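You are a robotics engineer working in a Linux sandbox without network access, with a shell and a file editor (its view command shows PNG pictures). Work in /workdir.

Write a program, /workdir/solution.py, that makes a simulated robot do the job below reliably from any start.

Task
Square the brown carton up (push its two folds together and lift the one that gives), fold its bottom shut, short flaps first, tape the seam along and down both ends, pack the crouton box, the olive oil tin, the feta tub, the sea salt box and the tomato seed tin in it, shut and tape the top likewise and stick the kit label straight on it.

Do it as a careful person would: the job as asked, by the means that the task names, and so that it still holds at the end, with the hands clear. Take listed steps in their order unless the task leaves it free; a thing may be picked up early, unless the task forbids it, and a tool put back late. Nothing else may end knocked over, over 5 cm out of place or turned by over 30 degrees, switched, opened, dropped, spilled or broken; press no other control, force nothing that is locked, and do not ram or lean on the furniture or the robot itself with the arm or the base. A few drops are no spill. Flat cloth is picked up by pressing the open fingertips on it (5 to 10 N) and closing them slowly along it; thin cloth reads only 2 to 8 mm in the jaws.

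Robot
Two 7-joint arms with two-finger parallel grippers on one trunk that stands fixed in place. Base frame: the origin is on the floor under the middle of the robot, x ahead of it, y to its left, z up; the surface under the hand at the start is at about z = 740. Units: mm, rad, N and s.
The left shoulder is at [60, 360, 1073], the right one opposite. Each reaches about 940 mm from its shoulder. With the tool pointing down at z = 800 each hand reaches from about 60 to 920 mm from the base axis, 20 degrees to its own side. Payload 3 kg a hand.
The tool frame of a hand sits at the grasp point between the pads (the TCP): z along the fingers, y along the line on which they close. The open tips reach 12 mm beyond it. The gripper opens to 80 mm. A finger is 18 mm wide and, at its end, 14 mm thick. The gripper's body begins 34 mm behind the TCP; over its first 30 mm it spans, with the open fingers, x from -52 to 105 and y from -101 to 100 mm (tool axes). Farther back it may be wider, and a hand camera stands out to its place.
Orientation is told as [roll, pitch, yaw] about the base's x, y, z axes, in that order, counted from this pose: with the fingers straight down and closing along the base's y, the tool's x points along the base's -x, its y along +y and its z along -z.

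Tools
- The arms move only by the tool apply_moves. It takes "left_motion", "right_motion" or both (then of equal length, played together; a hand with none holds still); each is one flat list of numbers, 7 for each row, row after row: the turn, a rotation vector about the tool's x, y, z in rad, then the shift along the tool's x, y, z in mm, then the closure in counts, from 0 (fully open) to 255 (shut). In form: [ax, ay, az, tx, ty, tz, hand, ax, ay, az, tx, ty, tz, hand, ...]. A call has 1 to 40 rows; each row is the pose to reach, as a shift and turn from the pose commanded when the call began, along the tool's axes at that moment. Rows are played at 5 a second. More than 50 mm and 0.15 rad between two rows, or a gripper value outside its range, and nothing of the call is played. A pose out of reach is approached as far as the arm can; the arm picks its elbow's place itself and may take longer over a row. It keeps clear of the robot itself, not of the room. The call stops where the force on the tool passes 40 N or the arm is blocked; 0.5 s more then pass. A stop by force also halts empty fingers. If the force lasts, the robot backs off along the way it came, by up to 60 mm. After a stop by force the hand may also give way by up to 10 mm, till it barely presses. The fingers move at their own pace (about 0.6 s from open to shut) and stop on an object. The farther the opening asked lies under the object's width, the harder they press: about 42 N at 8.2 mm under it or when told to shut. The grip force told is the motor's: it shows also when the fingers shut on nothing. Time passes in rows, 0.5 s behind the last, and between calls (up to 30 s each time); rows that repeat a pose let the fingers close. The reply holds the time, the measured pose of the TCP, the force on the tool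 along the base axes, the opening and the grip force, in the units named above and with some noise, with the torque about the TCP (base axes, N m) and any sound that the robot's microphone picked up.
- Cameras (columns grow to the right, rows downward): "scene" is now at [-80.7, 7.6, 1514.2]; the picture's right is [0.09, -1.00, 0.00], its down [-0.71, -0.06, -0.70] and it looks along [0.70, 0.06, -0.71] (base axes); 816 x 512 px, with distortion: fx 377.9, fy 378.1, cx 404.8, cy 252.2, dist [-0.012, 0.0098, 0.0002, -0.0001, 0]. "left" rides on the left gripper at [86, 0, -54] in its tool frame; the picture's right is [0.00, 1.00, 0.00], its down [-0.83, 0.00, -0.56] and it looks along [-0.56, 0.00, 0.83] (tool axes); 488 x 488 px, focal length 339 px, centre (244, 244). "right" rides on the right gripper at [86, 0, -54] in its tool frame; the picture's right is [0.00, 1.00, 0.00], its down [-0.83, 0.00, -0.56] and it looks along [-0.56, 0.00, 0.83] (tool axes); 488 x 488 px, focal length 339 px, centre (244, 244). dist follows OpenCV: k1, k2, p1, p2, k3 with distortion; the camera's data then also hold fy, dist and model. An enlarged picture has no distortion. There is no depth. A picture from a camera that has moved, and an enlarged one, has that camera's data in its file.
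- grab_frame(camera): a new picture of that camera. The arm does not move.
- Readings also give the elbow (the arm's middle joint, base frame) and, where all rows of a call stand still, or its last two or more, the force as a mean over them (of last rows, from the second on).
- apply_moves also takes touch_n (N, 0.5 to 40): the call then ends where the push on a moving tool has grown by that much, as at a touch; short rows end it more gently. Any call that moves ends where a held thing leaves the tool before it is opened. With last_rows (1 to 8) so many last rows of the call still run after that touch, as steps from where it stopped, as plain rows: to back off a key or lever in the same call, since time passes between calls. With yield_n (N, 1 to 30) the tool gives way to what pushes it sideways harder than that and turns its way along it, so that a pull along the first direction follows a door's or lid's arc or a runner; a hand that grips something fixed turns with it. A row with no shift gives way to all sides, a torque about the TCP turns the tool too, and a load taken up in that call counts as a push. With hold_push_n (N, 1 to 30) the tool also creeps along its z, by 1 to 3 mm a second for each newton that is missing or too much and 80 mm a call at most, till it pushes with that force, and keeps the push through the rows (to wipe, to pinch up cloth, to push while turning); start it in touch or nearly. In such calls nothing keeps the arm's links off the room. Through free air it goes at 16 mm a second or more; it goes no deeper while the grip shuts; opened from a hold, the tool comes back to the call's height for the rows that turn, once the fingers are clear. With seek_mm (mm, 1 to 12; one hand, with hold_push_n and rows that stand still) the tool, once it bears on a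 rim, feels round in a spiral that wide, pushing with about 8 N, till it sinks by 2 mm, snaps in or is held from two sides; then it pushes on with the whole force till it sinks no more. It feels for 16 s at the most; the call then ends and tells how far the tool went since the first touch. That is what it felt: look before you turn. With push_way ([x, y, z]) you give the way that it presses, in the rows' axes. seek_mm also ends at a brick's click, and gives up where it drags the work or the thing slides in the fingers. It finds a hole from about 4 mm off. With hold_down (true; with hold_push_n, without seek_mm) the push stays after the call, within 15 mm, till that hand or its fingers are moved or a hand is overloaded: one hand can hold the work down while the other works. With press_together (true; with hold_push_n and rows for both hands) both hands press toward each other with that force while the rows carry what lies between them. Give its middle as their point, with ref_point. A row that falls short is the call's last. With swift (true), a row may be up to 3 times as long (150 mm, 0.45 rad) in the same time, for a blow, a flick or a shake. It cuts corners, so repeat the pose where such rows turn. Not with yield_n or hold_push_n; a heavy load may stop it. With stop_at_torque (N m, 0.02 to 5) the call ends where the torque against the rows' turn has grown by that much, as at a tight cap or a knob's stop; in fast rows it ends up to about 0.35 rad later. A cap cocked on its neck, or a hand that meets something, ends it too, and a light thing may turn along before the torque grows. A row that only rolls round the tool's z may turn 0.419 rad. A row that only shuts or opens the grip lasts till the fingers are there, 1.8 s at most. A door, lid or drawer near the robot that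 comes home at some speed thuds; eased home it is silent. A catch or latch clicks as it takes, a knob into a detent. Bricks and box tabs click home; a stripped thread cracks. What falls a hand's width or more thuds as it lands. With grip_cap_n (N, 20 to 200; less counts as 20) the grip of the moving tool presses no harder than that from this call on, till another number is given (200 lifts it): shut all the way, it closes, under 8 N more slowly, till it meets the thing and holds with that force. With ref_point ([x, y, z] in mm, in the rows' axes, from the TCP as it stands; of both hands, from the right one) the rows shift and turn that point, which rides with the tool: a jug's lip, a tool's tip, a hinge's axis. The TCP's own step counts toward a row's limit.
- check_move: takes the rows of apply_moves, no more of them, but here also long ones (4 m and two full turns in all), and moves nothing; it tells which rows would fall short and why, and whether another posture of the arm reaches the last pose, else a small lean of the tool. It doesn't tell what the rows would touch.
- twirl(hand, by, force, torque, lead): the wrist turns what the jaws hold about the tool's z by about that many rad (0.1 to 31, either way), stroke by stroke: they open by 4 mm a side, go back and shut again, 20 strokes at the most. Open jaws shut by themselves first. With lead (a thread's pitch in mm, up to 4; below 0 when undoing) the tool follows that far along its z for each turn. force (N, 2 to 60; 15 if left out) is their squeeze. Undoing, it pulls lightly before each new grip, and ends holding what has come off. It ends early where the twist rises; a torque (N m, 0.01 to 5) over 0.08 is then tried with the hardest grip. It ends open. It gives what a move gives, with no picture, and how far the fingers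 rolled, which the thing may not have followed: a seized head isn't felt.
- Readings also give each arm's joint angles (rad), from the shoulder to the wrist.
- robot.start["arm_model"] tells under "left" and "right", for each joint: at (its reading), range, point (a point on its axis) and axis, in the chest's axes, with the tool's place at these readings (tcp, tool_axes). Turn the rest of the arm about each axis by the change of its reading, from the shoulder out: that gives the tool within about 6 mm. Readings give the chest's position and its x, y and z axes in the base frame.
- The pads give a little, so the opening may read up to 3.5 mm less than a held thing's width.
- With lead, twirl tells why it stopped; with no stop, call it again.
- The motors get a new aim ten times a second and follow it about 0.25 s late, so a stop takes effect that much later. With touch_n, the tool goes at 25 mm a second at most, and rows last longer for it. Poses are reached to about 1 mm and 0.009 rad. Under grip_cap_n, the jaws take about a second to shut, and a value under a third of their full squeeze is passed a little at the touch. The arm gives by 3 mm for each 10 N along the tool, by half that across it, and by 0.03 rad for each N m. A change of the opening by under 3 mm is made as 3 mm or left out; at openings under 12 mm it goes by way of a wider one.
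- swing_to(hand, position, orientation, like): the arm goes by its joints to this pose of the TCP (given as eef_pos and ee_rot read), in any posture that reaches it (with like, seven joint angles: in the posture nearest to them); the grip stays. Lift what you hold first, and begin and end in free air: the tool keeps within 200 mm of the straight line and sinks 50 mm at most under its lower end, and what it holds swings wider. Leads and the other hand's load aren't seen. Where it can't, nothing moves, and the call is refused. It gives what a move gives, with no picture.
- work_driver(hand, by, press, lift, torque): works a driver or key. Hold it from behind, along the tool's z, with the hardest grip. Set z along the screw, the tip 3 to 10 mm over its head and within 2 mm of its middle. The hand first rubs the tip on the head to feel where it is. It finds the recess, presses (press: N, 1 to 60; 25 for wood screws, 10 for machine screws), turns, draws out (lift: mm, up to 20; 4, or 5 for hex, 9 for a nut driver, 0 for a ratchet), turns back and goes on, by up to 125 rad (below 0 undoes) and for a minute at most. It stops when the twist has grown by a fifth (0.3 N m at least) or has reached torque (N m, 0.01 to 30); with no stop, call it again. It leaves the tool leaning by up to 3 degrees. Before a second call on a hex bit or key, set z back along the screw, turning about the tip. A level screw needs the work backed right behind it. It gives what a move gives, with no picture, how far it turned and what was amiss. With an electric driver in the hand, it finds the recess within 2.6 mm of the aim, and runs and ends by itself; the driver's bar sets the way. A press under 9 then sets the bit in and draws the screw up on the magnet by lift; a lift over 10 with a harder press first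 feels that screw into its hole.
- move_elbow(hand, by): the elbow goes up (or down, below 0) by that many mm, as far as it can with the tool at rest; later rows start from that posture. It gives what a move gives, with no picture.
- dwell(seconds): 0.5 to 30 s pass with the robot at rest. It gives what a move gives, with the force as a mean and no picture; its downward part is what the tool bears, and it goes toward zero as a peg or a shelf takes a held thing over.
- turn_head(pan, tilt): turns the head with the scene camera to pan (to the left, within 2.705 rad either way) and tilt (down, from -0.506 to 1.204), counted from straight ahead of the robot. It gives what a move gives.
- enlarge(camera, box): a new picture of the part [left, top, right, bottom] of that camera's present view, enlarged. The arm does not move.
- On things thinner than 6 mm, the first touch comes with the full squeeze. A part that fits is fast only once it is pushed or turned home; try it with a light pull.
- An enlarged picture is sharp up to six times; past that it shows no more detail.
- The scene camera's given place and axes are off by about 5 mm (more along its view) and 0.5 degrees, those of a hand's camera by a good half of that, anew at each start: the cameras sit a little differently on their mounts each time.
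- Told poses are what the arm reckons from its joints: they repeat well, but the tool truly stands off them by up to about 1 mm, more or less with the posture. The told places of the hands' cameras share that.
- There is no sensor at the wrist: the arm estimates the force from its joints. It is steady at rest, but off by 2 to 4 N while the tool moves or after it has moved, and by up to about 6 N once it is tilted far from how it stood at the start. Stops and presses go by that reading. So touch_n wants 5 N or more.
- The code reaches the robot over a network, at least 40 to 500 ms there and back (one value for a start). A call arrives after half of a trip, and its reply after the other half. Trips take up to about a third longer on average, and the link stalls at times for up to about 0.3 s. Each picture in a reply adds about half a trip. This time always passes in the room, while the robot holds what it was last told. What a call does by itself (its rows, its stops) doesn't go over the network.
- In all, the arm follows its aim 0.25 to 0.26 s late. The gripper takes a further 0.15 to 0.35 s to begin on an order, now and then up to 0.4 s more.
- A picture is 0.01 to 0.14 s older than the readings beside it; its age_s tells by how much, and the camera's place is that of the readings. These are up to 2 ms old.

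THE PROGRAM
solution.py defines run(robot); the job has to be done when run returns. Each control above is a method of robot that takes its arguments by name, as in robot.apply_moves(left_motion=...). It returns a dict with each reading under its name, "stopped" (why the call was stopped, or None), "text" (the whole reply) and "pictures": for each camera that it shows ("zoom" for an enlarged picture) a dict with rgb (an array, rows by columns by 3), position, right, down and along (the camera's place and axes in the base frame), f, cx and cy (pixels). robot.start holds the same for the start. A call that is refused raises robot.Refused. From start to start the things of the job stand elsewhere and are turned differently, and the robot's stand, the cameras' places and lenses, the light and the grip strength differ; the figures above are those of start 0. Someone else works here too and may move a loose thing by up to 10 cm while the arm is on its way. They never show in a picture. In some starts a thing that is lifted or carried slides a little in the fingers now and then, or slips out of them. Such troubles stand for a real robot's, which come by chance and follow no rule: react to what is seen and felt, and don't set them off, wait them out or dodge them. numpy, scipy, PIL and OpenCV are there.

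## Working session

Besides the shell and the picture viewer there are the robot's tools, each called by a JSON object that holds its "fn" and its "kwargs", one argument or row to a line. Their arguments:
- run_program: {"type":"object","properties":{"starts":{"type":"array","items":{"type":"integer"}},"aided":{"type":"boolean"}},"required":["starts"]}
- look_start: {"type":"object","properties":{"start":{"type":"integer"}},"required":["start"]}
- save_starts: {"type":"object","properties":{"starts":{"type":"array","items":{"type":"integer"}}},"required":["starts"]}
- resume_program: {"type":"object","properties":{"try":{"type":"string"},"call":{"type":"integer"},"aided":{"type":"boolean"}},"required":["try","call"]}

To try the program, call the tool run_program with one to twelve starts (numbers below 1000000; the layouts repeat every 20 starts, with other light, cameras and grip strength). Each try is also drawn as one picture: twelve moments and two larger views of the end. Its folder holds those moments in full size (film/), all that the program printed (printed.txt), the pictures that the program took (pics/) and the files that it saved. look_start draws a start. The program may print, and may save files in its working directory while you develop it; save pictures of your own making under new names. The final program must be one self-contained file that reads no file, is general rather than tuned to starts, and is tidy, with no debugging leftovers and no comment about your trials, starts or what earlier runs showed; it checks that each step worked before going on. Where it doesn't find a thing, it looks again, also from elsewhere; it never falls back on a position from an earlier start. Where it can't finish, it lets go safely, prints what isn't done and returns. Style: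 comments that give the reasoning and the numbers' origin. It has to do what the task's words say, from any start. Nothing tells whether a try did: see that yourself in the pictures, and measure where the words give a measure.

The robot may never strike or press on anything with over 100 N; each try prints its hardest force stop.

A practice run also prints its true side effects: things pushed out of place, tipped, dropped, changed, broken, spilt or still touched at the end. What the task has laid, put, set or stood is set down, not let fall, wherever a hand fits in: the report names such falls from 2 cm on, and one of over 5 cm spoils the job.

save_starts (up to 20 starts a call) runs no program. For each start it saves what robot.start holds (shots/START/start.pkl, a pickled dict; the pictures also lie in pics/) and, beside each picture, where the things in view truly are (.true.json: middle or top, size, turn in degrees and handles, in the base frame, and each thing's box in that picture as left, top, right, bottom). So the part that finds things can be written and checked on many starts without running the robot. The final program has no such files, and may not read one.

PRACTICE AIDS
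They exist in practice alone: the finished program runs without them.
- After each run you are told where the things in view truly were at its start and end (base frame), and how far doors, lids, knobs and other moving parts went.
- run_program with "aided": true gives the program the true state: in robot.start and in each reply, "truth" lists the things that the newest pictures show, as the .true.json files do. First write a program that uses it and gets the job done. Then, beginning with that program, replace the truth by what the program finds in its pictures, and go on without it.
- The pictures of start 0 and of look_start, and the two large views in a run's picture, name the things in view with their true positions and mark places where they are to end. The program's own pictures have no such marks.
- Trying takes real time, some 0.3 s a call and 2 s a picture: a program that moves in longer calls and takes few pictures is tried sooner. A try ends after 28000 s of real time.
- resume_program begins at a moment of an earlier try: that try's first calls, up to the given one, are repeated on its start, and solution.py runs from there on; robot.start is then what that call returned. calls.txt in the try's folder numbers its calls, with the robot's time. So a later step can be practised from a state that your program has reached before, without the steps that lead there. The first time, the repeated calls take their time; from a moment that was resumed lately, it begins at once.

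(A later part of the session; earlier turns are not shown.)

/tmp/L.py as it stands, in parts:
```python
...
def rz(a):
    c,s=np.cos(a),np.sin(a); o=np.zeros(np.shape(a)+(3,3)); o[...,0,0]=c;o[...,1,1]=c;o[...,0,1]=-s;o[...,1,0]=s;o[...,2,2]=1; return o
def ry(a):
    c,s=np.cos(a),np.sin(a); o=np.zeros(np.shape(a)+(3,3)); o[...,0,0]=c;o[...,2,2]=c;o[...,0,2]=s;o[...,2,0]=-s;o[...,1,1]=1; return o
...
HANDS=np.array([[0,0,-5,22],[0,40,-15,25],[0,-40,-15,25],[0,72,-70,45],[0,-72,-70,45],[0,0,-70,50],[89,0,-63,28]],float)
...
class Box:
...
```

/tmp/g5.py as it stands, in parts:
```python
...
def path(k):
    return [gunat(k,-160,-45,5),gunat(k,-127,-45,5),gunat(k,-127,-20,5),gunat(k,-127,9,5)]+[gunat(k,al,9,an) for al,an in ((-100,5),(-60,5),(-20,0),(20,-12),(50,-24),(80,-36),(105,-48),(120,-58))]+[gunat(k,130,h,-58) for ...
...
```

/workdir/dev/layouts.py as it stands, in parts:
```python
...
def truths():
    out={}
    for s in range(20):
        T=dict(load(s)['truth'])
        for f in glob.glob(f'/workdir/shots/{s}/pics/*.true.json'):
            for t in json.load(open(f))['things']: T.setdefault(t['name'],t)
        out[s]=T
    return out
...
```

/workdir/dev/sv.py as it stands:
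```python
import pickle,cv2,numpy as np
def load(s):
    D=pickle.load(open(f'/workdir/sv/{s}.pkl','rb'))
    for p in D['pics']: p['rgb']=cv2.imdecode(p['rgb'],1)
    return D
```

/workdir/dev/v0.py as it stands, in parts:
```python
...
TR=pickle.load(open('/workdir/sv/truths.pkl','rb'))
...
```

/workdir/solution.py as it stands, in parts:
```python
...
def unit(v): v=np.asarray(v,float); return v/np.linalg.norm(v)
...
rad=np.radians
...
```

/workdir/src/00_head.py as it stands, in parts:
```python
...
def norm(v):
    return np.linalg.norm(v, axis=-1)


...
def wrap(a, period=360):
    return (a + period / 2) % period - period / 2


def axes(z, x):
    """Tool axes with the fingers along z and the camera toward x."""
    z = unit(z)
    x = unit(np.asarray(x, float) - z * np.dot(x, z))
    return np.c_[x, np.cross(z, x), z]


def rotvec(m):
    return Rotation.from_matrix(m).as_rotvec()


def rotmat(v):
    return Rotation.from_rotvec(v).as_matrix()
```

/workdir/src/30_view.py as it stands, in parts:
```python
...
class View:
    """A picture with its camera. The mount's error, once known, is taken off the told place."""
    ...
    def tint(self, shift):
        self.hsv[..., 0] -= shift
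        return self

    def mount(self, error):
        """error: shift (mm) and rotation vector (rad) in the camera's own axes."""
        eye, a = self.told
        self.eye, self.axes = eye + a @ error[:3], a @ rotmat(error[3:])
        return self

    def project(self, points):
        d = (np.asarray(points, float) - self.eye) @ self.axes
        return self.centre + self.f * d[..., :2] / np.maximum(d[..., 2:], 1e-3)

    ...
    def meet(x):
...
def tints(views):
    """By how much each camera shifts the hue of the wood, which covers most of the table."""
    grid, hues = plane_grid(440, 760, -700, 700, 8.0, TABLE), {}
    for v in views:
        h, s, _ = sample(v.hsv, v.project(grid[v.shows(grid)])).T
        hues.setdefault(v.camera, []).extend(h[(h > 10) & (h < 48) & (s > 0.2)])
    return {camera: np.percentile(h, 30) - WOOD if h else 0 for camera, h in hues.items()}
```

View /tmp/a.png

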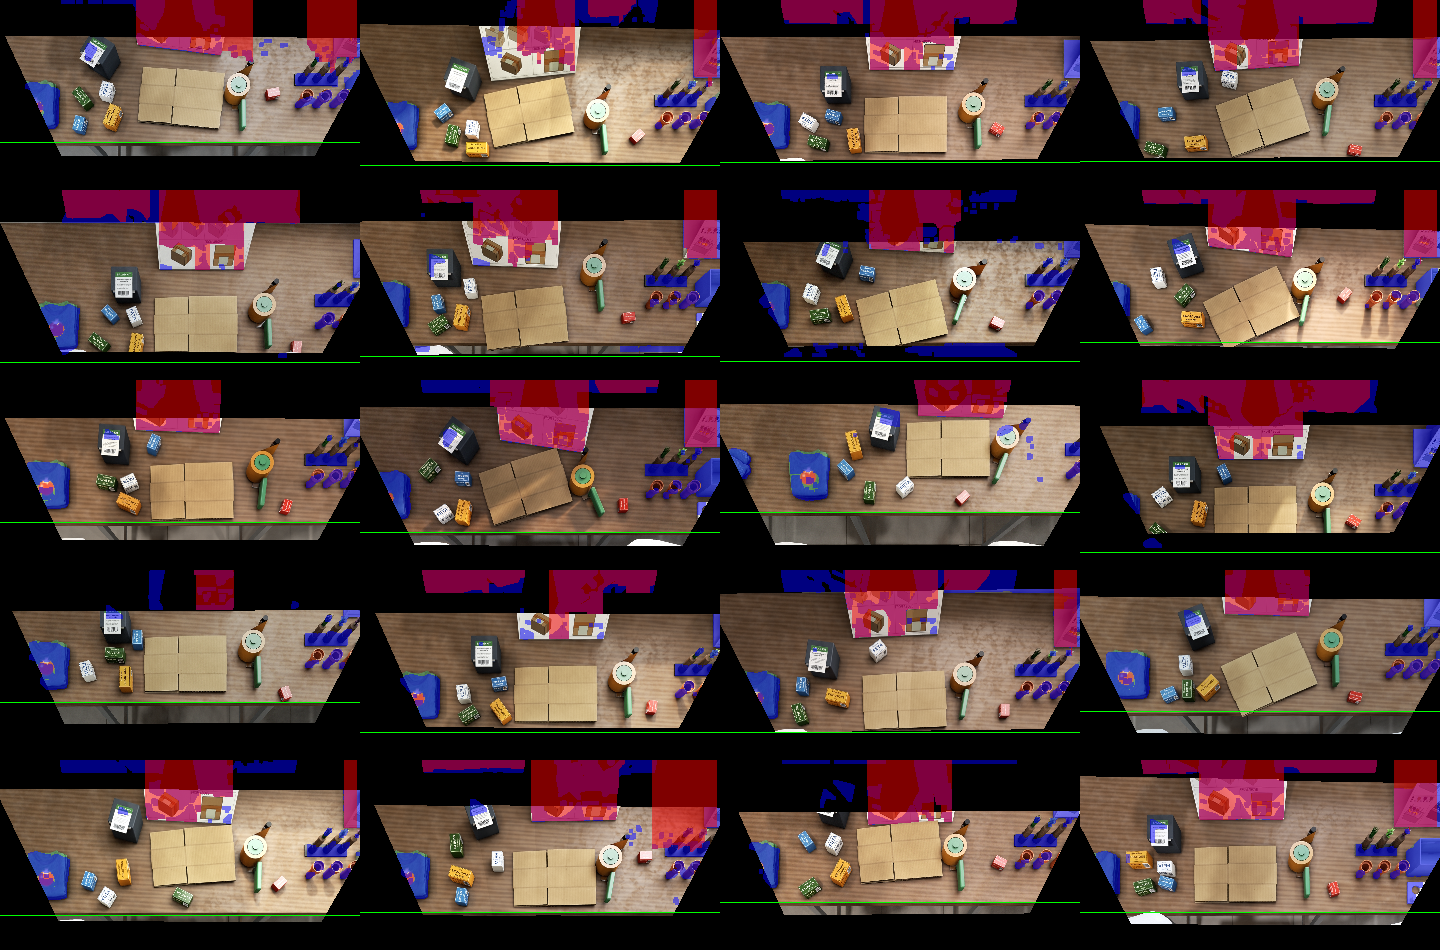

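```bash
cd /workdir
cat > src/10_arm.py <<'E'


# ---------------------------------------------------------------------------------------------
# The arms' geometry. It is that of the right arm with all joints at 0, as the arm model of the
# robot tells it; the left arm is its mirror image. Joint angles are in rad.

LIMITS = np.array([[-2.86, 2.86], [-1.73, 1.73], [-2.86, 2.86], [0.1, 3.04], [-2.86, 2.86], [-0.58, 3.12],
                   [-3.65, 2.08]])
SHOULDER = np.array([60, -360, 1073.0])
UPPER_ARM, FOREARM, WRIST = np.array([[82.5, 0, 316], [-82.5, 0, 384], [-88, 0, 207.1]])
MIRROR = {'left': np.diag([1.0, -1, 1]), 'right': np.eye(3)}

# The hand in its tool axes, as the robot's description and the pictures show it.
HAND_BOXES = [Box((0, 0, -71), np.eye(3), (44, 202, 74)),      # body
              Box((-41, 0, -61), np.eye(3), (22, 34, 38)),     # the black box on its back
              Box((89, 0, -63), np.eye(3), (32, 32, 34)),      # camera
              Box((48, 0, -66), np.eye(3), (52, 16, 20))]      # the camera's stalk
HAND_BALLS = np.array([[0, 0, -5, 22], [0, 40, -15, 27], [0, -40, -15, 27], [0, 72, -70, 46], [0, -72, -70, 46],
                       [-5, 0, -68, 52], [89, 0, -63, 28]], float)


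def skin(box, pitch=14):
    """Points on the faces of a block."""
    p = np.stack(np.meshgrid(*[np.linspace(-1, 1, int(2 * h / pitch) + 2) for h in box.half]), -1).reshape(-1, 3)
    return box.at(p[np.abs(p).max(1) == 1] * box.half)


HAND_SKIN = np.concatenate([skin(b) for b in HAND_BOXES])


def finger(opening, side):
    """A finger is 18 wide; it is 14 thick at its tip and flares to 26."""
    return np.array([(x, side * (opening / 2 + y * thick), z) for z, thick in ((12, 14), (-6, 20), (-25, 26), (-34, 26))
                     for x in (-9, 9) for y in (0, 1)])


def hand_points(step):
    p, r, opening = step
    return p + np.concatenate([HAND_SKIN, finger(opening, 1), finger(opening, -1)]) @ r.T


def link_axes(q):
    a = np.degrees(q)
    upper = rz(a[..., 0]) @ ry(a[..., 1]) @ rz(a[..., 2])
    fore = upper @ ry(a[..., 3])
    rolled = fore @ rz(a[..., 4])
    wrist = rolled @ ry(a[..., 5])
    return upper, fore, rolled, wrist, wrist @ rz(a[..., 6])


def tool_pose(q, hand):
    upper, fore, _, wrist, tool = link_axes(q)
    m = MIRROR[hand]
    return (SHOULDER + upper @ UPPER_ARM + fore @ FOREARM + wrist @ WRIST) @ m, m @ tool @ m


def postures(step, hand):
    """Joint angles that reach a pose: four in closed form for each angle of the last joint."""
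    m, q7 = MIRROR[hand], np.arange(LIMITS[6, 0] + 0.03, LIMITS[6, 1], 0.04)
    wrist = m @ step[1] @ m @ rz(-np.degrees(q7))
    w = m @ step[0] - SHOULDER - wrist @ WRIST
    a, b = norm(UPPER_ARM), norm(FOREARM)
    found = []
    with np.errstate(invalid='ignore'):
        q4 = (np.arccos(((w * w).sum(-1) - a * a - b * b) / (2 * a * b))
              + np.arctan2(UPPER_ARM[0], UPPER_ARM[2]) - np.arctan2(FOREARM[0], FOREARM[2]))
        u, v = FOREARM + UPPER_ARM @ ry(np.degrees(q4)), np.einsum('nji,nj->ni', wrist, w)
        for bend in (1, -1):
            reach = bend * np.sqrt(u[:, 0] ** 2 - v[:, 1] ** 2)
            q5 = np.arctan2(0, u[:, 0]) - np.arctan2(v[:, 1], reach)
            q6 = np.arctan2(reach, u[:, 2]) - np.arctan2(v[:, 0], v[:, 2])
            upper = wrist @ ry(-np.degrees(q6)) @ rz(-np.degrees(q5)) @ ry(-np.degrees(q4))
            for s in (1, -1):
                found.append(np.stack([np.arctan2(s * upper[:, 1, 2], s * upper[:, 0, 2]),
                                       s * np.arccos(np.clip(upper[:, 2, 2], -1, 1)),
                                       np.arctan2(s * upper[:, 2, 1], -s * upper[:, 2, 0]), q4, q5, q6, q7], -1))
    middle = LIMITS.mean(1)
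    q = middle + wrap(np.concatenate(found) - middle, 2 * np.pi)
    return q[joint_margin(q) > 0]


def joint_margin(q):
    return np.nan_to_num(np.minimum(q - LIMITS[:, 0], LIMITS[:, 1] - q).min(-1), nan=-1)


ARM_RADII = np.array([62, 62, 62, 58, 58, 60, 60, 52, 42, 42, 54, 54, 50, 48, 48, 48, 48], float)


def arm_balls(q, hand):
    """Middles of the balls (ARM_RADII) that cover upper arm, elbow, forearm and wrist."""
    upper, fore, rolled, wrist, _ = link_axes(q)
    elbow = SHOULDER + upper @ UPPER_ARM
    joint = elbow + fore @ FOREARM
    parts = [(SHOULDER + 0 * elbow, upper, [(0, 0, 120), (0, 0, 190), (0, 0, 250)]),
             (elbow, upper, [(0, -55, 0), (0, 55, 0)]),
             (joint, rolled, [(0, 0, -290), (0, 0, -230), (0, 35, -170), (0, 80, -120), (0, 80, -70), (0, 40, 0),
                              (0, 76, 0), (0, 0, 0)]),
             (joint, wrist, [(-88, 0, t) for t in (-30, 3, 35, 70)])]
    return np.concatenate([o[..., None, :] + np.array(p, float) @ np.swapaxes(r, -1, -2) for o, r, p in parts],
                          -2) @ MIRROR[hand]


def all_balls(q, hand, load):
    """Middles and radii of the balls that cover the arm, the hand and its load (tool axes)."""
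    p, r = tool_pose(q, hand)
    carried = np.r_[HAND_BALLS, load]
    return (np.concatenate([arm_balls(q, hand), p[..., None, :] + carried[:, :3] @ np.swapaxes(r, -1, -2)], -2),
            np.r_[ARM_RADII, carried[:, 3]])


def ball_gap(centres, radii, hand, boxes, other=None):
    """The least room between the balls of an arm and the table, the robot and the blocks."""
    x, y, z = np.moveaxis(centres, -1, 0)
    # Toward the sides the table holds things up to 110 mm high that are not looked at.
    gap = z - TABLE - np.clip((np.abs(y) + radii - 560) * 1.5, 0, 110)
    gap = np.minimum(gap, np.hypot(x + 110, y) - 90)  # trunk and head
    post = np.hypot(x - SHOULDER[0], y - SHOULDER[1] * -SIDE[hand]) - 72 + np.maximum(0, z - 1130)
    gap[..., 10:] = np.minimum(gap, post)[..., 10:]
    for box in boxes:
        gap = np.minimum(gap, box.distance(centres))
    if other is not None:
        gap = np.minimum(gap, (norm(centres[..., None, :] - other[0]) - other[1]).min(-1))
    gap = (gap - radii).min(-1)
    n = len(ARM_RADII)
    if len(radii) > n:  # the hand against its own upper arm
        own = norm(centres[..., n:, None, :] - centres[..., None, :7, :]) - radii[n:, None] - radii[:7]
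        gap = np.minimum(gap, own.min((-1, -2)))
    return gap


def chains(path, hand, boxes, other=None):
    """For each posture at the first step: the best worst margin along the path from it.

    The margin is the distance from the joints' limits in rad, or the arm's room in units of
    100 mm. No joint may jump by over 0.55 rad from one step to the next.
    """
    later, worst = None, None
    for step in path[::-1]:
        q = postures(step, hand)
        if not len(q):
            return q, np.zeros(0)
        margin = np.minimum(joint_margin(q), ball_gap(arm_balls(q, hand), ARM_RADII, hand, boxes, other) / 100)
        if later is not None:
            jump = cdist(q, later, 'chebyshev')
            margin = np.minimum(margin, np.where(jump < 0.55, worst, -1).max(1))
        later, worst = q, margin
    return later, worst


def route(start, goal, gap, need=30):
    """Corners of a way through joint space that keeps the room; two trees grow till they meet."""
    rng = np.random.default_rng(0)
    ends = gap(np.array([start, goal]))

    def free(a, b):
        q = np.linspace(a, b, int(np.abs(b - a).max() / 0.04) + 2)
        # Near its ends the way cannot have more room than they have.
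        least = np.minimum(ends[0] - 3 + 40 * np.abs(q - start).max(1), ends[1] - 3 + 40 * np.abs(q - goal).max(1))
        return (gap(q) >= np.minimum(need, least)).all()

    if free(start, goal):
        return [start, goal]
    trees = [[start]], [[goal]]  # each branch is kept as its whole way from the root
    for i in range(4000):
        mine, theirs = trees[i % 2], trees[1 - i % 2]
        q = start + (goal - start) * rng.random() + rng.normal(0, rng.choice((0.3, 0.9)), 7)
        q = np.clip(q, LIMITS[:, 0] + 0.1, LIMITS[:, 1] - 0.1)
        branch = mine[norm(np.array([b[-1] for b in mine]) - q).argmin()]
        q = branch[-1] + (q - branch[-1]) * min(1, 0.8 / norm(q - branch[-1]))
        if not free(branch[-1], q):
            continue
        mine.append(branch + [q])
        rest = theirs[norm(np.array([b[-1] for b in theirs]) - q).argmin()]
        if free(q, rest[-1]):
            way = (mine[-1] + rest[::-1])[::1 - 2 * (i % 2)]
            corners, at = [start], 0
            while at < len(way) - 1:
                at = next(j for j in range(len(way) - 1, at, -1) if j == at + 1 or free(way[at], way[j]))
                corners.append(way[at])
            return corners
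    return None
E
cat > src/20_move.py <<'E'


# ---------------------------------------------------------------------------------------------
# Moving

FAST, SLOW, CREEP = 45, 11, 3  # mm a row. A knock rises by about 5 N for each mm a row.
NO_LOAD = np.zeros((0, 4))


class Stopped(Exception):
    """A move did not get to its end."""


def shifted(step, by, opening=None):
    return step[0] + by, step[1], step[2] if opening is None else opening


def back(step, by, opening=None):
    """The step drawn back along the fingers."""
    return shifted(step, -by * step[1][:, 2], opening)


def between(a, b, part):
    return a[0] + (b[0] - a[0]) * part, a[1] @ rotmat(rotvec(a[1].T @ b[1]) * part), b[2]


def distance(a, b):
    """Shift (mm) and turn (rad) between two poses."""
    return norm(b[0] - a[0]), norm(rotvec(a[1].T @ b[1]))


def filled(paths, pace, turning=None):
    """Paths of equal length with steps put in, so that none is longer than the pace."""
    turning = turning or min(0.14, max(0.05, pace / 130))
    out = [[p[0]] for p in paths]
    for i in range(1, len(paths[0])):
        n = max(int(np.ceil(max(s / pace, t / turning, 1e-3))) for s, t in (distance(p[i - 1], p[i]) for p in paths))
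        for o, p in zip(out, paths):
            o += [between(p[i - 1], p[i], k / n) for k in range(1, n + 1)]
    return out


class Arms:
    """Keeps each hand's aim, as rows are counted from it, and the last readings."""

    def __init__(self, robot):
        self.robot, self.reading = robot, robot.start
        self.aim = {h: (*self.pose(h), 80) for h in HANDS}
        self.load = {h: NO_LOAD for h in HANDS}
        self.heard = ''

    def pose(self, hand):
        turned = Rotation.from_euler('xyz', self.reading[hand + '_ee_rot']).as_matrix()
        return np.array(self.reading[hand + '_eef_pos'], float), turned @ DOWN

    def joints(self, hand):
        return np.array(self.reading[hand + '_joint angles'], float)

    def force(self, hand):
        return np.array(self.reading[hand + '_ft_force'], float)

    def opening(self, hand):
        return self.reading[hand + '_opening']

    def balls(self, hand):
        return all_balls(self.joints(hand), hand, self.load[hand])

    def anchor(self, *hands):
        """Count from where a free hand really is; that takes out its sag and its lag."""
        for h in hands:
            self.aim[h] = (*self.pose(h), self.aim[h][2])

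    def take(self, reply):
        self.reading = reply
        self.heard += ' '.join(t for t in reply['text'].split('\n') if t.startswith('heard'))

    def rows(self, hand, steps):
        p0, r0, _ = self.aim[hand]
        return [float(v) for p, r, opening in steps
                for v in (*rotvec(r0.T @ r), *(r0.T @ (p - p0)), round(255 * (1 - opening / 80)))]

    def move(self, pace=SLOW, rest=1, touch=None, cap=None, **paths):
        """Take one hand or both through their steps. With touch, tells whether a touch ended it."""
        hands = list(paths)
        steps = filled([[self.aim[h]] + list(paths[h]) for h in hands], pace)
        steps = [s[1:] + s[-1:] * rest for s in steps]
        options = {k: v for k, v in (('touch_n', touch), ('grip_cap_n', cap)) if v}
        self.heard = ''
        for i in range(0, len(steps[0]), 40):
            part = {h: s[i:i + 40] for h, s in zip(hands, steps)}
            self.take(self.robot.apply_moves(**{h + '_motion': self.rows(h, s) for h, s in part.items()}, **options))
            self.aim.update({h: s[-1] for h, s in part.items()})
            why = self.reading['stopped']
            if not why and any(np.greater(distance(self.pose(h), self.aim[h]), (16, 0.12)).any() for h in hands):
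                why = 'out of reach'
            if why:
                self.anchor(*hands)
                if touch and 'touch' in why:
                    return True
                raise Stopped(why)
        return False

    def jaws(self, cap=None, rest=3, **openings):
        self.move(rest=rest, cap=cap, **{h: [shifted(self.aim[h], 0, o)] for h, o in openings.items()})

    def reaches(self, **paths):
        """Whether the robot says that it can follow the paths from its present posture."""
        count = len(next(iter(paths.values())))
        keep = np.unique(np.linspace(0, count - 1, 40).round().astype(int))
        reply = self.robot.check_move(**{h + '_motion': self.rows(h, [p[i] for i in keep]) for h, p in paths.items()})
        return 'short' not in reply['text']

    def swing(self, hand, step, like):
        roll_pitch_yaw = Rotation.from_matrix(step[1] @ DOWN).as_euler('xyz')
        self.take(self.robot.swing_to(hand=hand, position=step[0].tolist(), orientation=roll_pitch_yaw.tolist(),
                                      like=like.tolist()))
        self.anchor(hand)
        if self.reading['stopped']:
            raise Stopped(self.reading['stopped'])

    def travel(self, hand, path, boxes):
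        """Go to the path's first step, round the blocks, in a posture that suits the whole path."""
        other = self.balls(OTHER[hand])
        q, margin = chains(filled([path], 60, 0.25)[0], hand, boxes)
        if not len(q) or margin.max() <= 0:
            raise Stopped(f'no posture of the {hand} arm fits')

        def gap(q):
            return ball_gap(*all_balls(q, hand, self.load[hand]), hand, boxes, other)

        now = self.joints(hand)
        worth = np.minimum(np.minimum(margin, 0.4), gap(q) / 50 + 0.1) - 0.03 * norm(q - now)
        way = route(now, q[worth.argmax()], gap)
        if way is None:
            raise Stopped(f'no free way for the {hand} arm')
        for a, b in zip(way, way[1:]):
            # swing_to takes only ways on which the tool goes nearly straight, so go in short legs.
            todo = list(np.linspace(a, b, int(np.abs(b - a).max() / 0.9) + 2)[1:])
            while todo:
                step = (*tool_pose(todo[0], hand), self.aim[hand][2])
                try:
                    self.swing(hand, step, todo[0])
                except self.robot.Refused:
                    if np.abs(todo[0] - a).max() > 0.2:
                        todo.insert(0, (a + todo[0]) / 2)
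                        continue
                    self.move(FAST, **{hand: [step]})
                a = todo.pop(0)
        self.move(**{hand: [path[0]]})
        self.anchor(hand)
E
cat > src/38_eyes.py <<'E'


class Eyes:
    """Takes pictures, with the mounts' errors and the colour casts taken off and the robot masked."""

    BALL = unit(np.array([p for p in itertools.product((-1, 0, 1), repeat=3) if any(p)])) * 1.15

    def __init__(self, arms):
        self.arms, self.mounts, self.tints, self.wide = arms, {}, {}, None

    def robot_parts(self):
        for hand in HANDS:
            p, r = self.arms.pose(hand)
            for centre, radius in zip(arm_balls(self.arms.joints(hand), hand), ARM_RADII):
                yield centre + radius * self.BALL
            yield MIRROR[hand] @ SHOULDER + (85, 110, 130) * self.BALL
            for points in ([b.at(Box.CORNERS * (b.half + 2)) for b in HAND_BOXES]
                           + [finger(self.arms.opening(hand), s) * (1.3, 1, 1) for s in (1, -1)]):
                yield p + points @ r.T

    def view(self, picture, camera):
        v = View(picture, camera).mount(self.mounts.get(camera, np.zeros(6))).tint(self.tints.get(camera, 0))
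        for points in self.robot_parts():
            ahead = points[(points - v.eye) @ v.axes[:, 2] > 40]
            if len(ahead) > 2:
                cv2.fillConvexPoly(v.screen, cv2.convexHull(v.project(ahead).astype(np.int32)), 1)
        v.screen = cv2.dilate(v.screen, np.ones((9, 9)))
        return v

    def hand(self, hand):
        return self.view(self.arms.robot.grab_frame(camera=hand)['pictures'][hand], hand)

    def aim_head(self):
        """Turn the head to the table once; the scene camera's error is known for this place alone."""
        self.arms.take(self.arms.robot.turn_head(pan=0, tilt=0.85))
        self.wide = View(self.arms.robot.grab_frame(camera='scene')['pictures']['scene'], 'scene')

    def scene(self, area, top=TABLE + 80):
        """An enlarged picture of an area of the table (x from, to, y from, to) up to a height."""
        uv = self.wide.project(np.array(list(itertools.product(area[:2], area[2:], (TABLE, top)))))
        low = np.clip(uv.min(0), 0, self.wide.size - 60)
        box = np.r_[low, np.clip(uv.max(0), low + 60, self.wide.size)].round().astype(int)
        return self.view(self.arms.robot.enlarge(camera='scene', box=box.tolist())['pictures']['zoom'], 'scene')
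E
cat > src/50_job.py <<'E'


# ---------------------------------------------------------------------------------------------
# The job

def above(x, y, z, yaw=0, pitch=0, hand='left'):
    """A step with open jaws pointing down, told for the left hand and mirrored for the right."""
    return np.array([x, y * SIDE[hand], z], float), rz(yaw * SIDE[hand]) @ ry(pitch) @ DOWN, 80


class Job:
    def __init__(self, robot):
        self.arms = Arms(robot)
        self.eyes = Eyes(self.arms)

    def survey(self):
        """Look at the table from all sides, calibrate the cameras and find everything."""
        arms, eyes = self.arms, self.eyes
        arms.move(FAST, **{h: [(np.r_[arms.aim[h][0][:2] - (30, 0), 1110], arms.aim[h][1], 80),
                               above(380, 560, 1110, hand=h)] for h in HANDS})
        eyes.aim_head()
        views = [eyes.scene((300, 1000, y - 200, y + 200)) for y in (430, 0, -430)]
        # Turning the hands between the pictures tells where the cameras sit on them.
        for place in ((340, 540, 1100, 0, 22), (430, 330, 1080), (450, 240, 1080, -60), (600, 260, 1080, -130),
                      (520, 300, 1060, -50, 30), (560, 190, 1100, 0, -8)):
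            arms.move(FAST, **{h: [above(*place, hand=h)] for h in HANDS})
            views += [eyes.hand(h) for h in HANDS]
        eyes.mounts, marks = calibrate(views)
        eyes.tints = tints(views)
        for v in views:
            v.tint(eyes.tints[v.camera])
        self.views = views
E
cat > dev/build.py <<'E'
"""build.py [--final] [--from RUN_DIR STAGE] [--until STAGE] [--extra FILE] [--set PYTHON]"""
import sys,glob,base64,zlib,pickle
a=sys.argv[1:]; opt=lambda k,n=1:a[a.index(k)+1:a.index(k)+1+n] if k in a else None
s=''.join(open(f).read() for f in sorted(glob.glob('/workdir/src/*.py')))
if '--final' not in a:
    state=None
    if opt('--from',2):
        run,stage=opt('--from',2); d=glob.glob(f'/workdir/runs/{run}*')[0]; raw=open(f'{d}/ck_{stage}.pkl','rb').read()
        state=base64.b64encode(zlib.compress(raw)).decode(); print('resume',d.split('/')[-1],'call',pickle.loads(raw)['calls'])
    s+=f'\nSTATE={state!r}\nUNTIL={(opt("--until") or [None])[0]!r}\n'+open('/workdir/dev/harness.py').read()
    if opt('--extra'): s+='\n'+open(opt('--extra')[0]).read()
    if opt('--set'): s+='\n'+opt('--set')[0]+'\n'
compile(s,'solution.py','exec'); open('/workdir/solution.py','w').write(s)
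E
cat > dev/harness.py <<'E'
E
cat > /tmp/x.py <<'E'
import pickle
def run(robot):
    j=Job(robot); Job.__init__
    global calibrate
    calibrate=lambda v:({},None)
    j.survey(); out=[]
    for v in j.views:
        out.append(dict(rgb=cv2.imencode('.png',v.rgb)[1],f=v.f,cx=v.centre[0],cy=v.centre[1],position=v.told[0],right=v.told[1][:,0],down=v.told[1][:,1],along=v.told[1][:,2],tag=v.camera,screen=cv2.imencode('.png',v.screen.astype(np.uint8))[1]))
    pickle.dump(out,open('survey2.pkl','wb'))
    if robot.start['right_eef_pos'][0]>406.7 and robot.start['right_eef_pos'][0]<406.9:
        for d in (-100,-700):
            r=robot.check_move(left_motion=[0,0,0,d/2,0,0,0,0,0,0,d,0,0,0]); print({k:v for k,v in r.items()})
E
./py dev/build.py --extra /tmp/x.py
```

```text
(no output)
```

{"fn": "run_program", "kwargs": {
  "starts": [0]
}}

```text
start 0: the program ran to its end; ended at 20 s after 26 calls; force stops 0; side effects: none; picture: runs/064_start0/film.png
truly, at the start (base frame, mm): brown carton middle [610.0, 75.0, 742.0], turned -96.0 degrees; crouton box middle [492.0, 321.0, 760.0], turned -22.0 degrees; brown carton inside top [565.0, 80.0, 828.0], turned -96.0 degrees; olive oil tin middle [587.0, 469.0, 756.0], turned -142.0 degrees; feta tub middle [619.0, 351.0, 758.0], turned -16.0 degrees; sea salt box middle [459.0, 484.0, 756.0], turned -13.0 degrees; tomato seed tin middle [615.0, -459.0, 751.0], turned -80.0 degrees; kit label middle [745.0, 386.0, 815.0], turned -123.0 degrees; brown carton back bottom flap middle [499.0, -84.0, 752.0], turned to 0.0 degrees (shut 90.0, open 0.0); brown carton right bottom flap middle [499.0, -120.0, 745.0], turned to -0.0 degrees (shut 90.0, open 0.0); brown carton back wall middle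 [592.0, -94.0, 752.0], turned to 178.0 degrees (shut 90.0, open 0.0); brown carton front bottom flap middle [516.0, 85.0, 742.0], turned to 0.0 degrees (shut 90.0, open 0.0); brown carton left bottom flap middle [524.0, 119.0, 749.0], turned to 0.0 degrees (shut 90.0, open 0.0); folded green t-shirt middle [566.0, 685.0, 771.0], turned -89.0 degrees; brown carton left wall middle [613.0, 110.0, 749.0], turned to 2.0 degrees (shut 90.0, open 0.0); brown carton back top flap middle [686.0, -103.0, 752.0], turned to 0.0 degrees (shut 90.0, open 0.0)
truly, at the end (base frame, mm): brown carton middle [610.0, 75.0, 742.0], turned -96.0 degrees; crouton box middle [492.0, 321.0, 760.0], turned -22.0 degrees; brown carton inside top [565.0, 80.0, 828.0], turned -96.0 degrees; olive oil tin middle [587.0, 469.0, 756.0], turned -142.0 degrees; feta tub middle [619.0, 351.0, 758.0], turned -16.0 degrees; sea salt box middle [459.0, 484.0, 756.0], turned -13.0 degrees; tomato seed tin middle [615.0, -459.0, 751.0], turned -80.0 degrees; kit label middle [745.0, 386.0, 815.0], turned -123.0 degrees; green tape gun middle [583.0, -286.0, 769.0], turned 0.0 degrees; brown carton left bottom flap middle [524.0, 119.0, 749.0], turned to 0.0 degrees (shut 90.0, open 0.0); brown carton back wall middle [592.0, -94.0, 752.0], turned to 178.0 degrees (shut 90.0, open 0.0); brown carton left wall middle [613.0, 110.0, 749.0], turned to 2.0 degrees (shut 90.0, open 0.0); brown carton right bottom flap middle [499.0, -120.0, 745.0], turned to -0.0 degrees (shut 90.0, open 0.0); brown carton back bottom flap middle [499.0, -84.0, 752.0], turned to 0.0 degrees (shut 90.0, open 0.0); brown carton front bottom flap middle [516.0, 85.0, 742.0], turned to 0.0 degrees (shut 90.0, open 0.0); brown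 carton back top flap middle [686.0, -103.0, 752.0], turned to 0.0 degrees (shut 90.0, open 0.0)
truly, parts that move: brown carton back bottom flap turns from 90 (shut) to 0 (open) degrees: 0 at the start, 0 to 0 on the way, 0 at the end; brown carton right bottom flap turns from 90 (shut) to 0 (open) degrees: -0 at the start, -0 to -0 on the way, -0 at the end; brown carton back wall turns from 90 (shut) to 0 (open) degrees: 178 at the start, 178 to 178 on the way, 178 at the end; brown carton front bottom flap turns from 90 (shut) to 0 (open) degrees: 0 at the start, 0 to 0 on the way, 0 at the end; brown carton left bottom flap turns from 90 (shut) to 0 (open) degrees: 0 at the start, 0 to 0 on the way, 0 at the end; brown carton left wall turns from 90 (shut) to 0 (open) degrees: 2 at the start, 2 to 2 on the way, 2 at the end; brown carton back top flap turns from 90 (shut) to 0 (open) degrees: 0 at the start, 0 to 0 on the way, 0 at the end; brown carton right wall turns from 90 (shut) to 0 (open) degrees: 2 at the start, 2 to 2 on the way, 2 at the end
{'stopped': None, 'text': 'every row is in reach', 'every row is in reach': '', 'pictures': {}}
{'stopped': None, 'text': 'left hand would fall short: row 1, 2 (row 1: the arm is stretched; short by 79.0 mm and 0.0 rad; no clear posture reaches the last pose from here)', 'left hand would fall short': 'row 1, 2 (row 1: the arm is stretched; short by 79.0 mm and 0.0 rad; no clear posture reaches the last pose from here)', 'pictures': {}}
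```

```bash
cd /workdir
cat > dev/v0.py <<'E'
import sys,time,pickle,glob,numpy as np,cv2
sys.path.insert(0,'/workdir/dev')
from sv import load
def src(*names):
    G={'__name__':'sol'}
    for n in names or ['']:
        for f in sorted(glob.glob(f'/workdir/src/{n}*.py')): exec(compile(open(f).read(),f,'exec'),G)
    return G
TR=pickle.load(open('/workdir/sv/truths.pkl','rb'))
def unpack(G,p):
    p=dict(p); p['rgb']=cv2.imdecode(p['rgb'],1); v=G['View'](p,p['tag']); v.screen=cv2.imdecode(p['screen'],0).astype(np.float32); v.info=p; return v
def views(G,s,cal=True):
    P=load(s)['pics'][1:]; E=pickle.load(open('/workdir/sv/cal.pkl','rb'))[s]
    V=[G['View'](p,p['tag'] if p['tag'] in ('left','right') else 'scene') for p in P]
    for v in V:
        v.mount(E[v.camera])
        if v.camera!='scene': v.screen[335:,:125]=1; v.screen[335:,363:]=1
    t=G['tints'](V); G['TINT']=t
    return [v.tint(t[v.camera]) for v in V]
def flat_truth(T):
    t=T['brown carton']; a=np.radians(t['yaw']); return np.array(t['centre'][:2])+85*np.array([np.cos(a),np.sin(a)]),t['yaw']+90
def crop(v,P,edges=None,r=60,out=190,col=(255,255,0),more=None):
    uv=v.project(P); k=r*v.f/np.linalg.norm(P-v.eye); z=out/(2*k)
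    M=np.array([[z,0,out/2-z*(uv[0]-.5)-.5],[0,z,out/2-z*(uv[1]-.5)-.5]]); im=cv2.warpAffine(masked(v),M,(out,out),flags=cv2.INTER_CUBIC)
    for E,c in ((edges,col),(more,(255,0,255))):
        if E is not None:
            for e in E:
                p=e[0]+(e[1]-e[0])*np.linspace(0,1,max(2,int(np.linalg.norm(e[1]-e[0])*out/r/16)))[:,None]
                for u in (v.project(p)-uv)*z+out/2-.5: cv2.circle(im,(int(round(u[0]*8)),int(round(u[1]*8))),6,c,-1,cv2.LINE_AA,3)
    return im
def masked(v):
    im=v.rgb[...,::-1].copy(); m=v.screen.astype(np.uint8); im[cv2.dilate(m,np.ones((3,3)))>m]=(0,0,255); return im
def sheet(rows,f='/tmp/a.png'):
    w=max(sum(t.shape[1] for t in r) for r in rows)
    cv2.imwrite(f,np.vstack([np.pad(np.hstack(r),((0,0),(0,w-np.hstack(r).shape[1]),(0,0))) for r in rows]))
def fitw(im,h): return cv2.resize(im,(im.shape[1]*h//im.shape[0],h),interpolation=cv2.INTER_AREA)
E
cat > /tmp/t.py <<'E'
from v0 import *
G=src()
V=[unpack(G,p) for p in pickle.load(open('runs/064_start0/survey2.pkl','rb'))]
print([v.rgb.shape for v in V[:3]],[v.f for v in V[:3]])
sheet([[fitw(masked(v),300) for v in V[:3]],[fitw(masked(v),230) for v in V[3::2]],[fitw(masked(v),230) for v in V[4::2]]])
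E
./py /tmp/t.py; head -5 runs/064_start0/calls.txt; tail -3 runs/064_start0/calls.txt
```

```text
[(510, 816, 3), (510, 816, 3), (510, 816, 3)] [915.3, 916.7, 910.7]
1 3.6 s apply_moves
2 4.7 s turn_head
3 4.8 s grab_frame
4 4.8 s enlarge
5 5.0 s enlarge
24 20.0 s grab_frame
25 20.3 s check_move
26 20.4 s check_move
```

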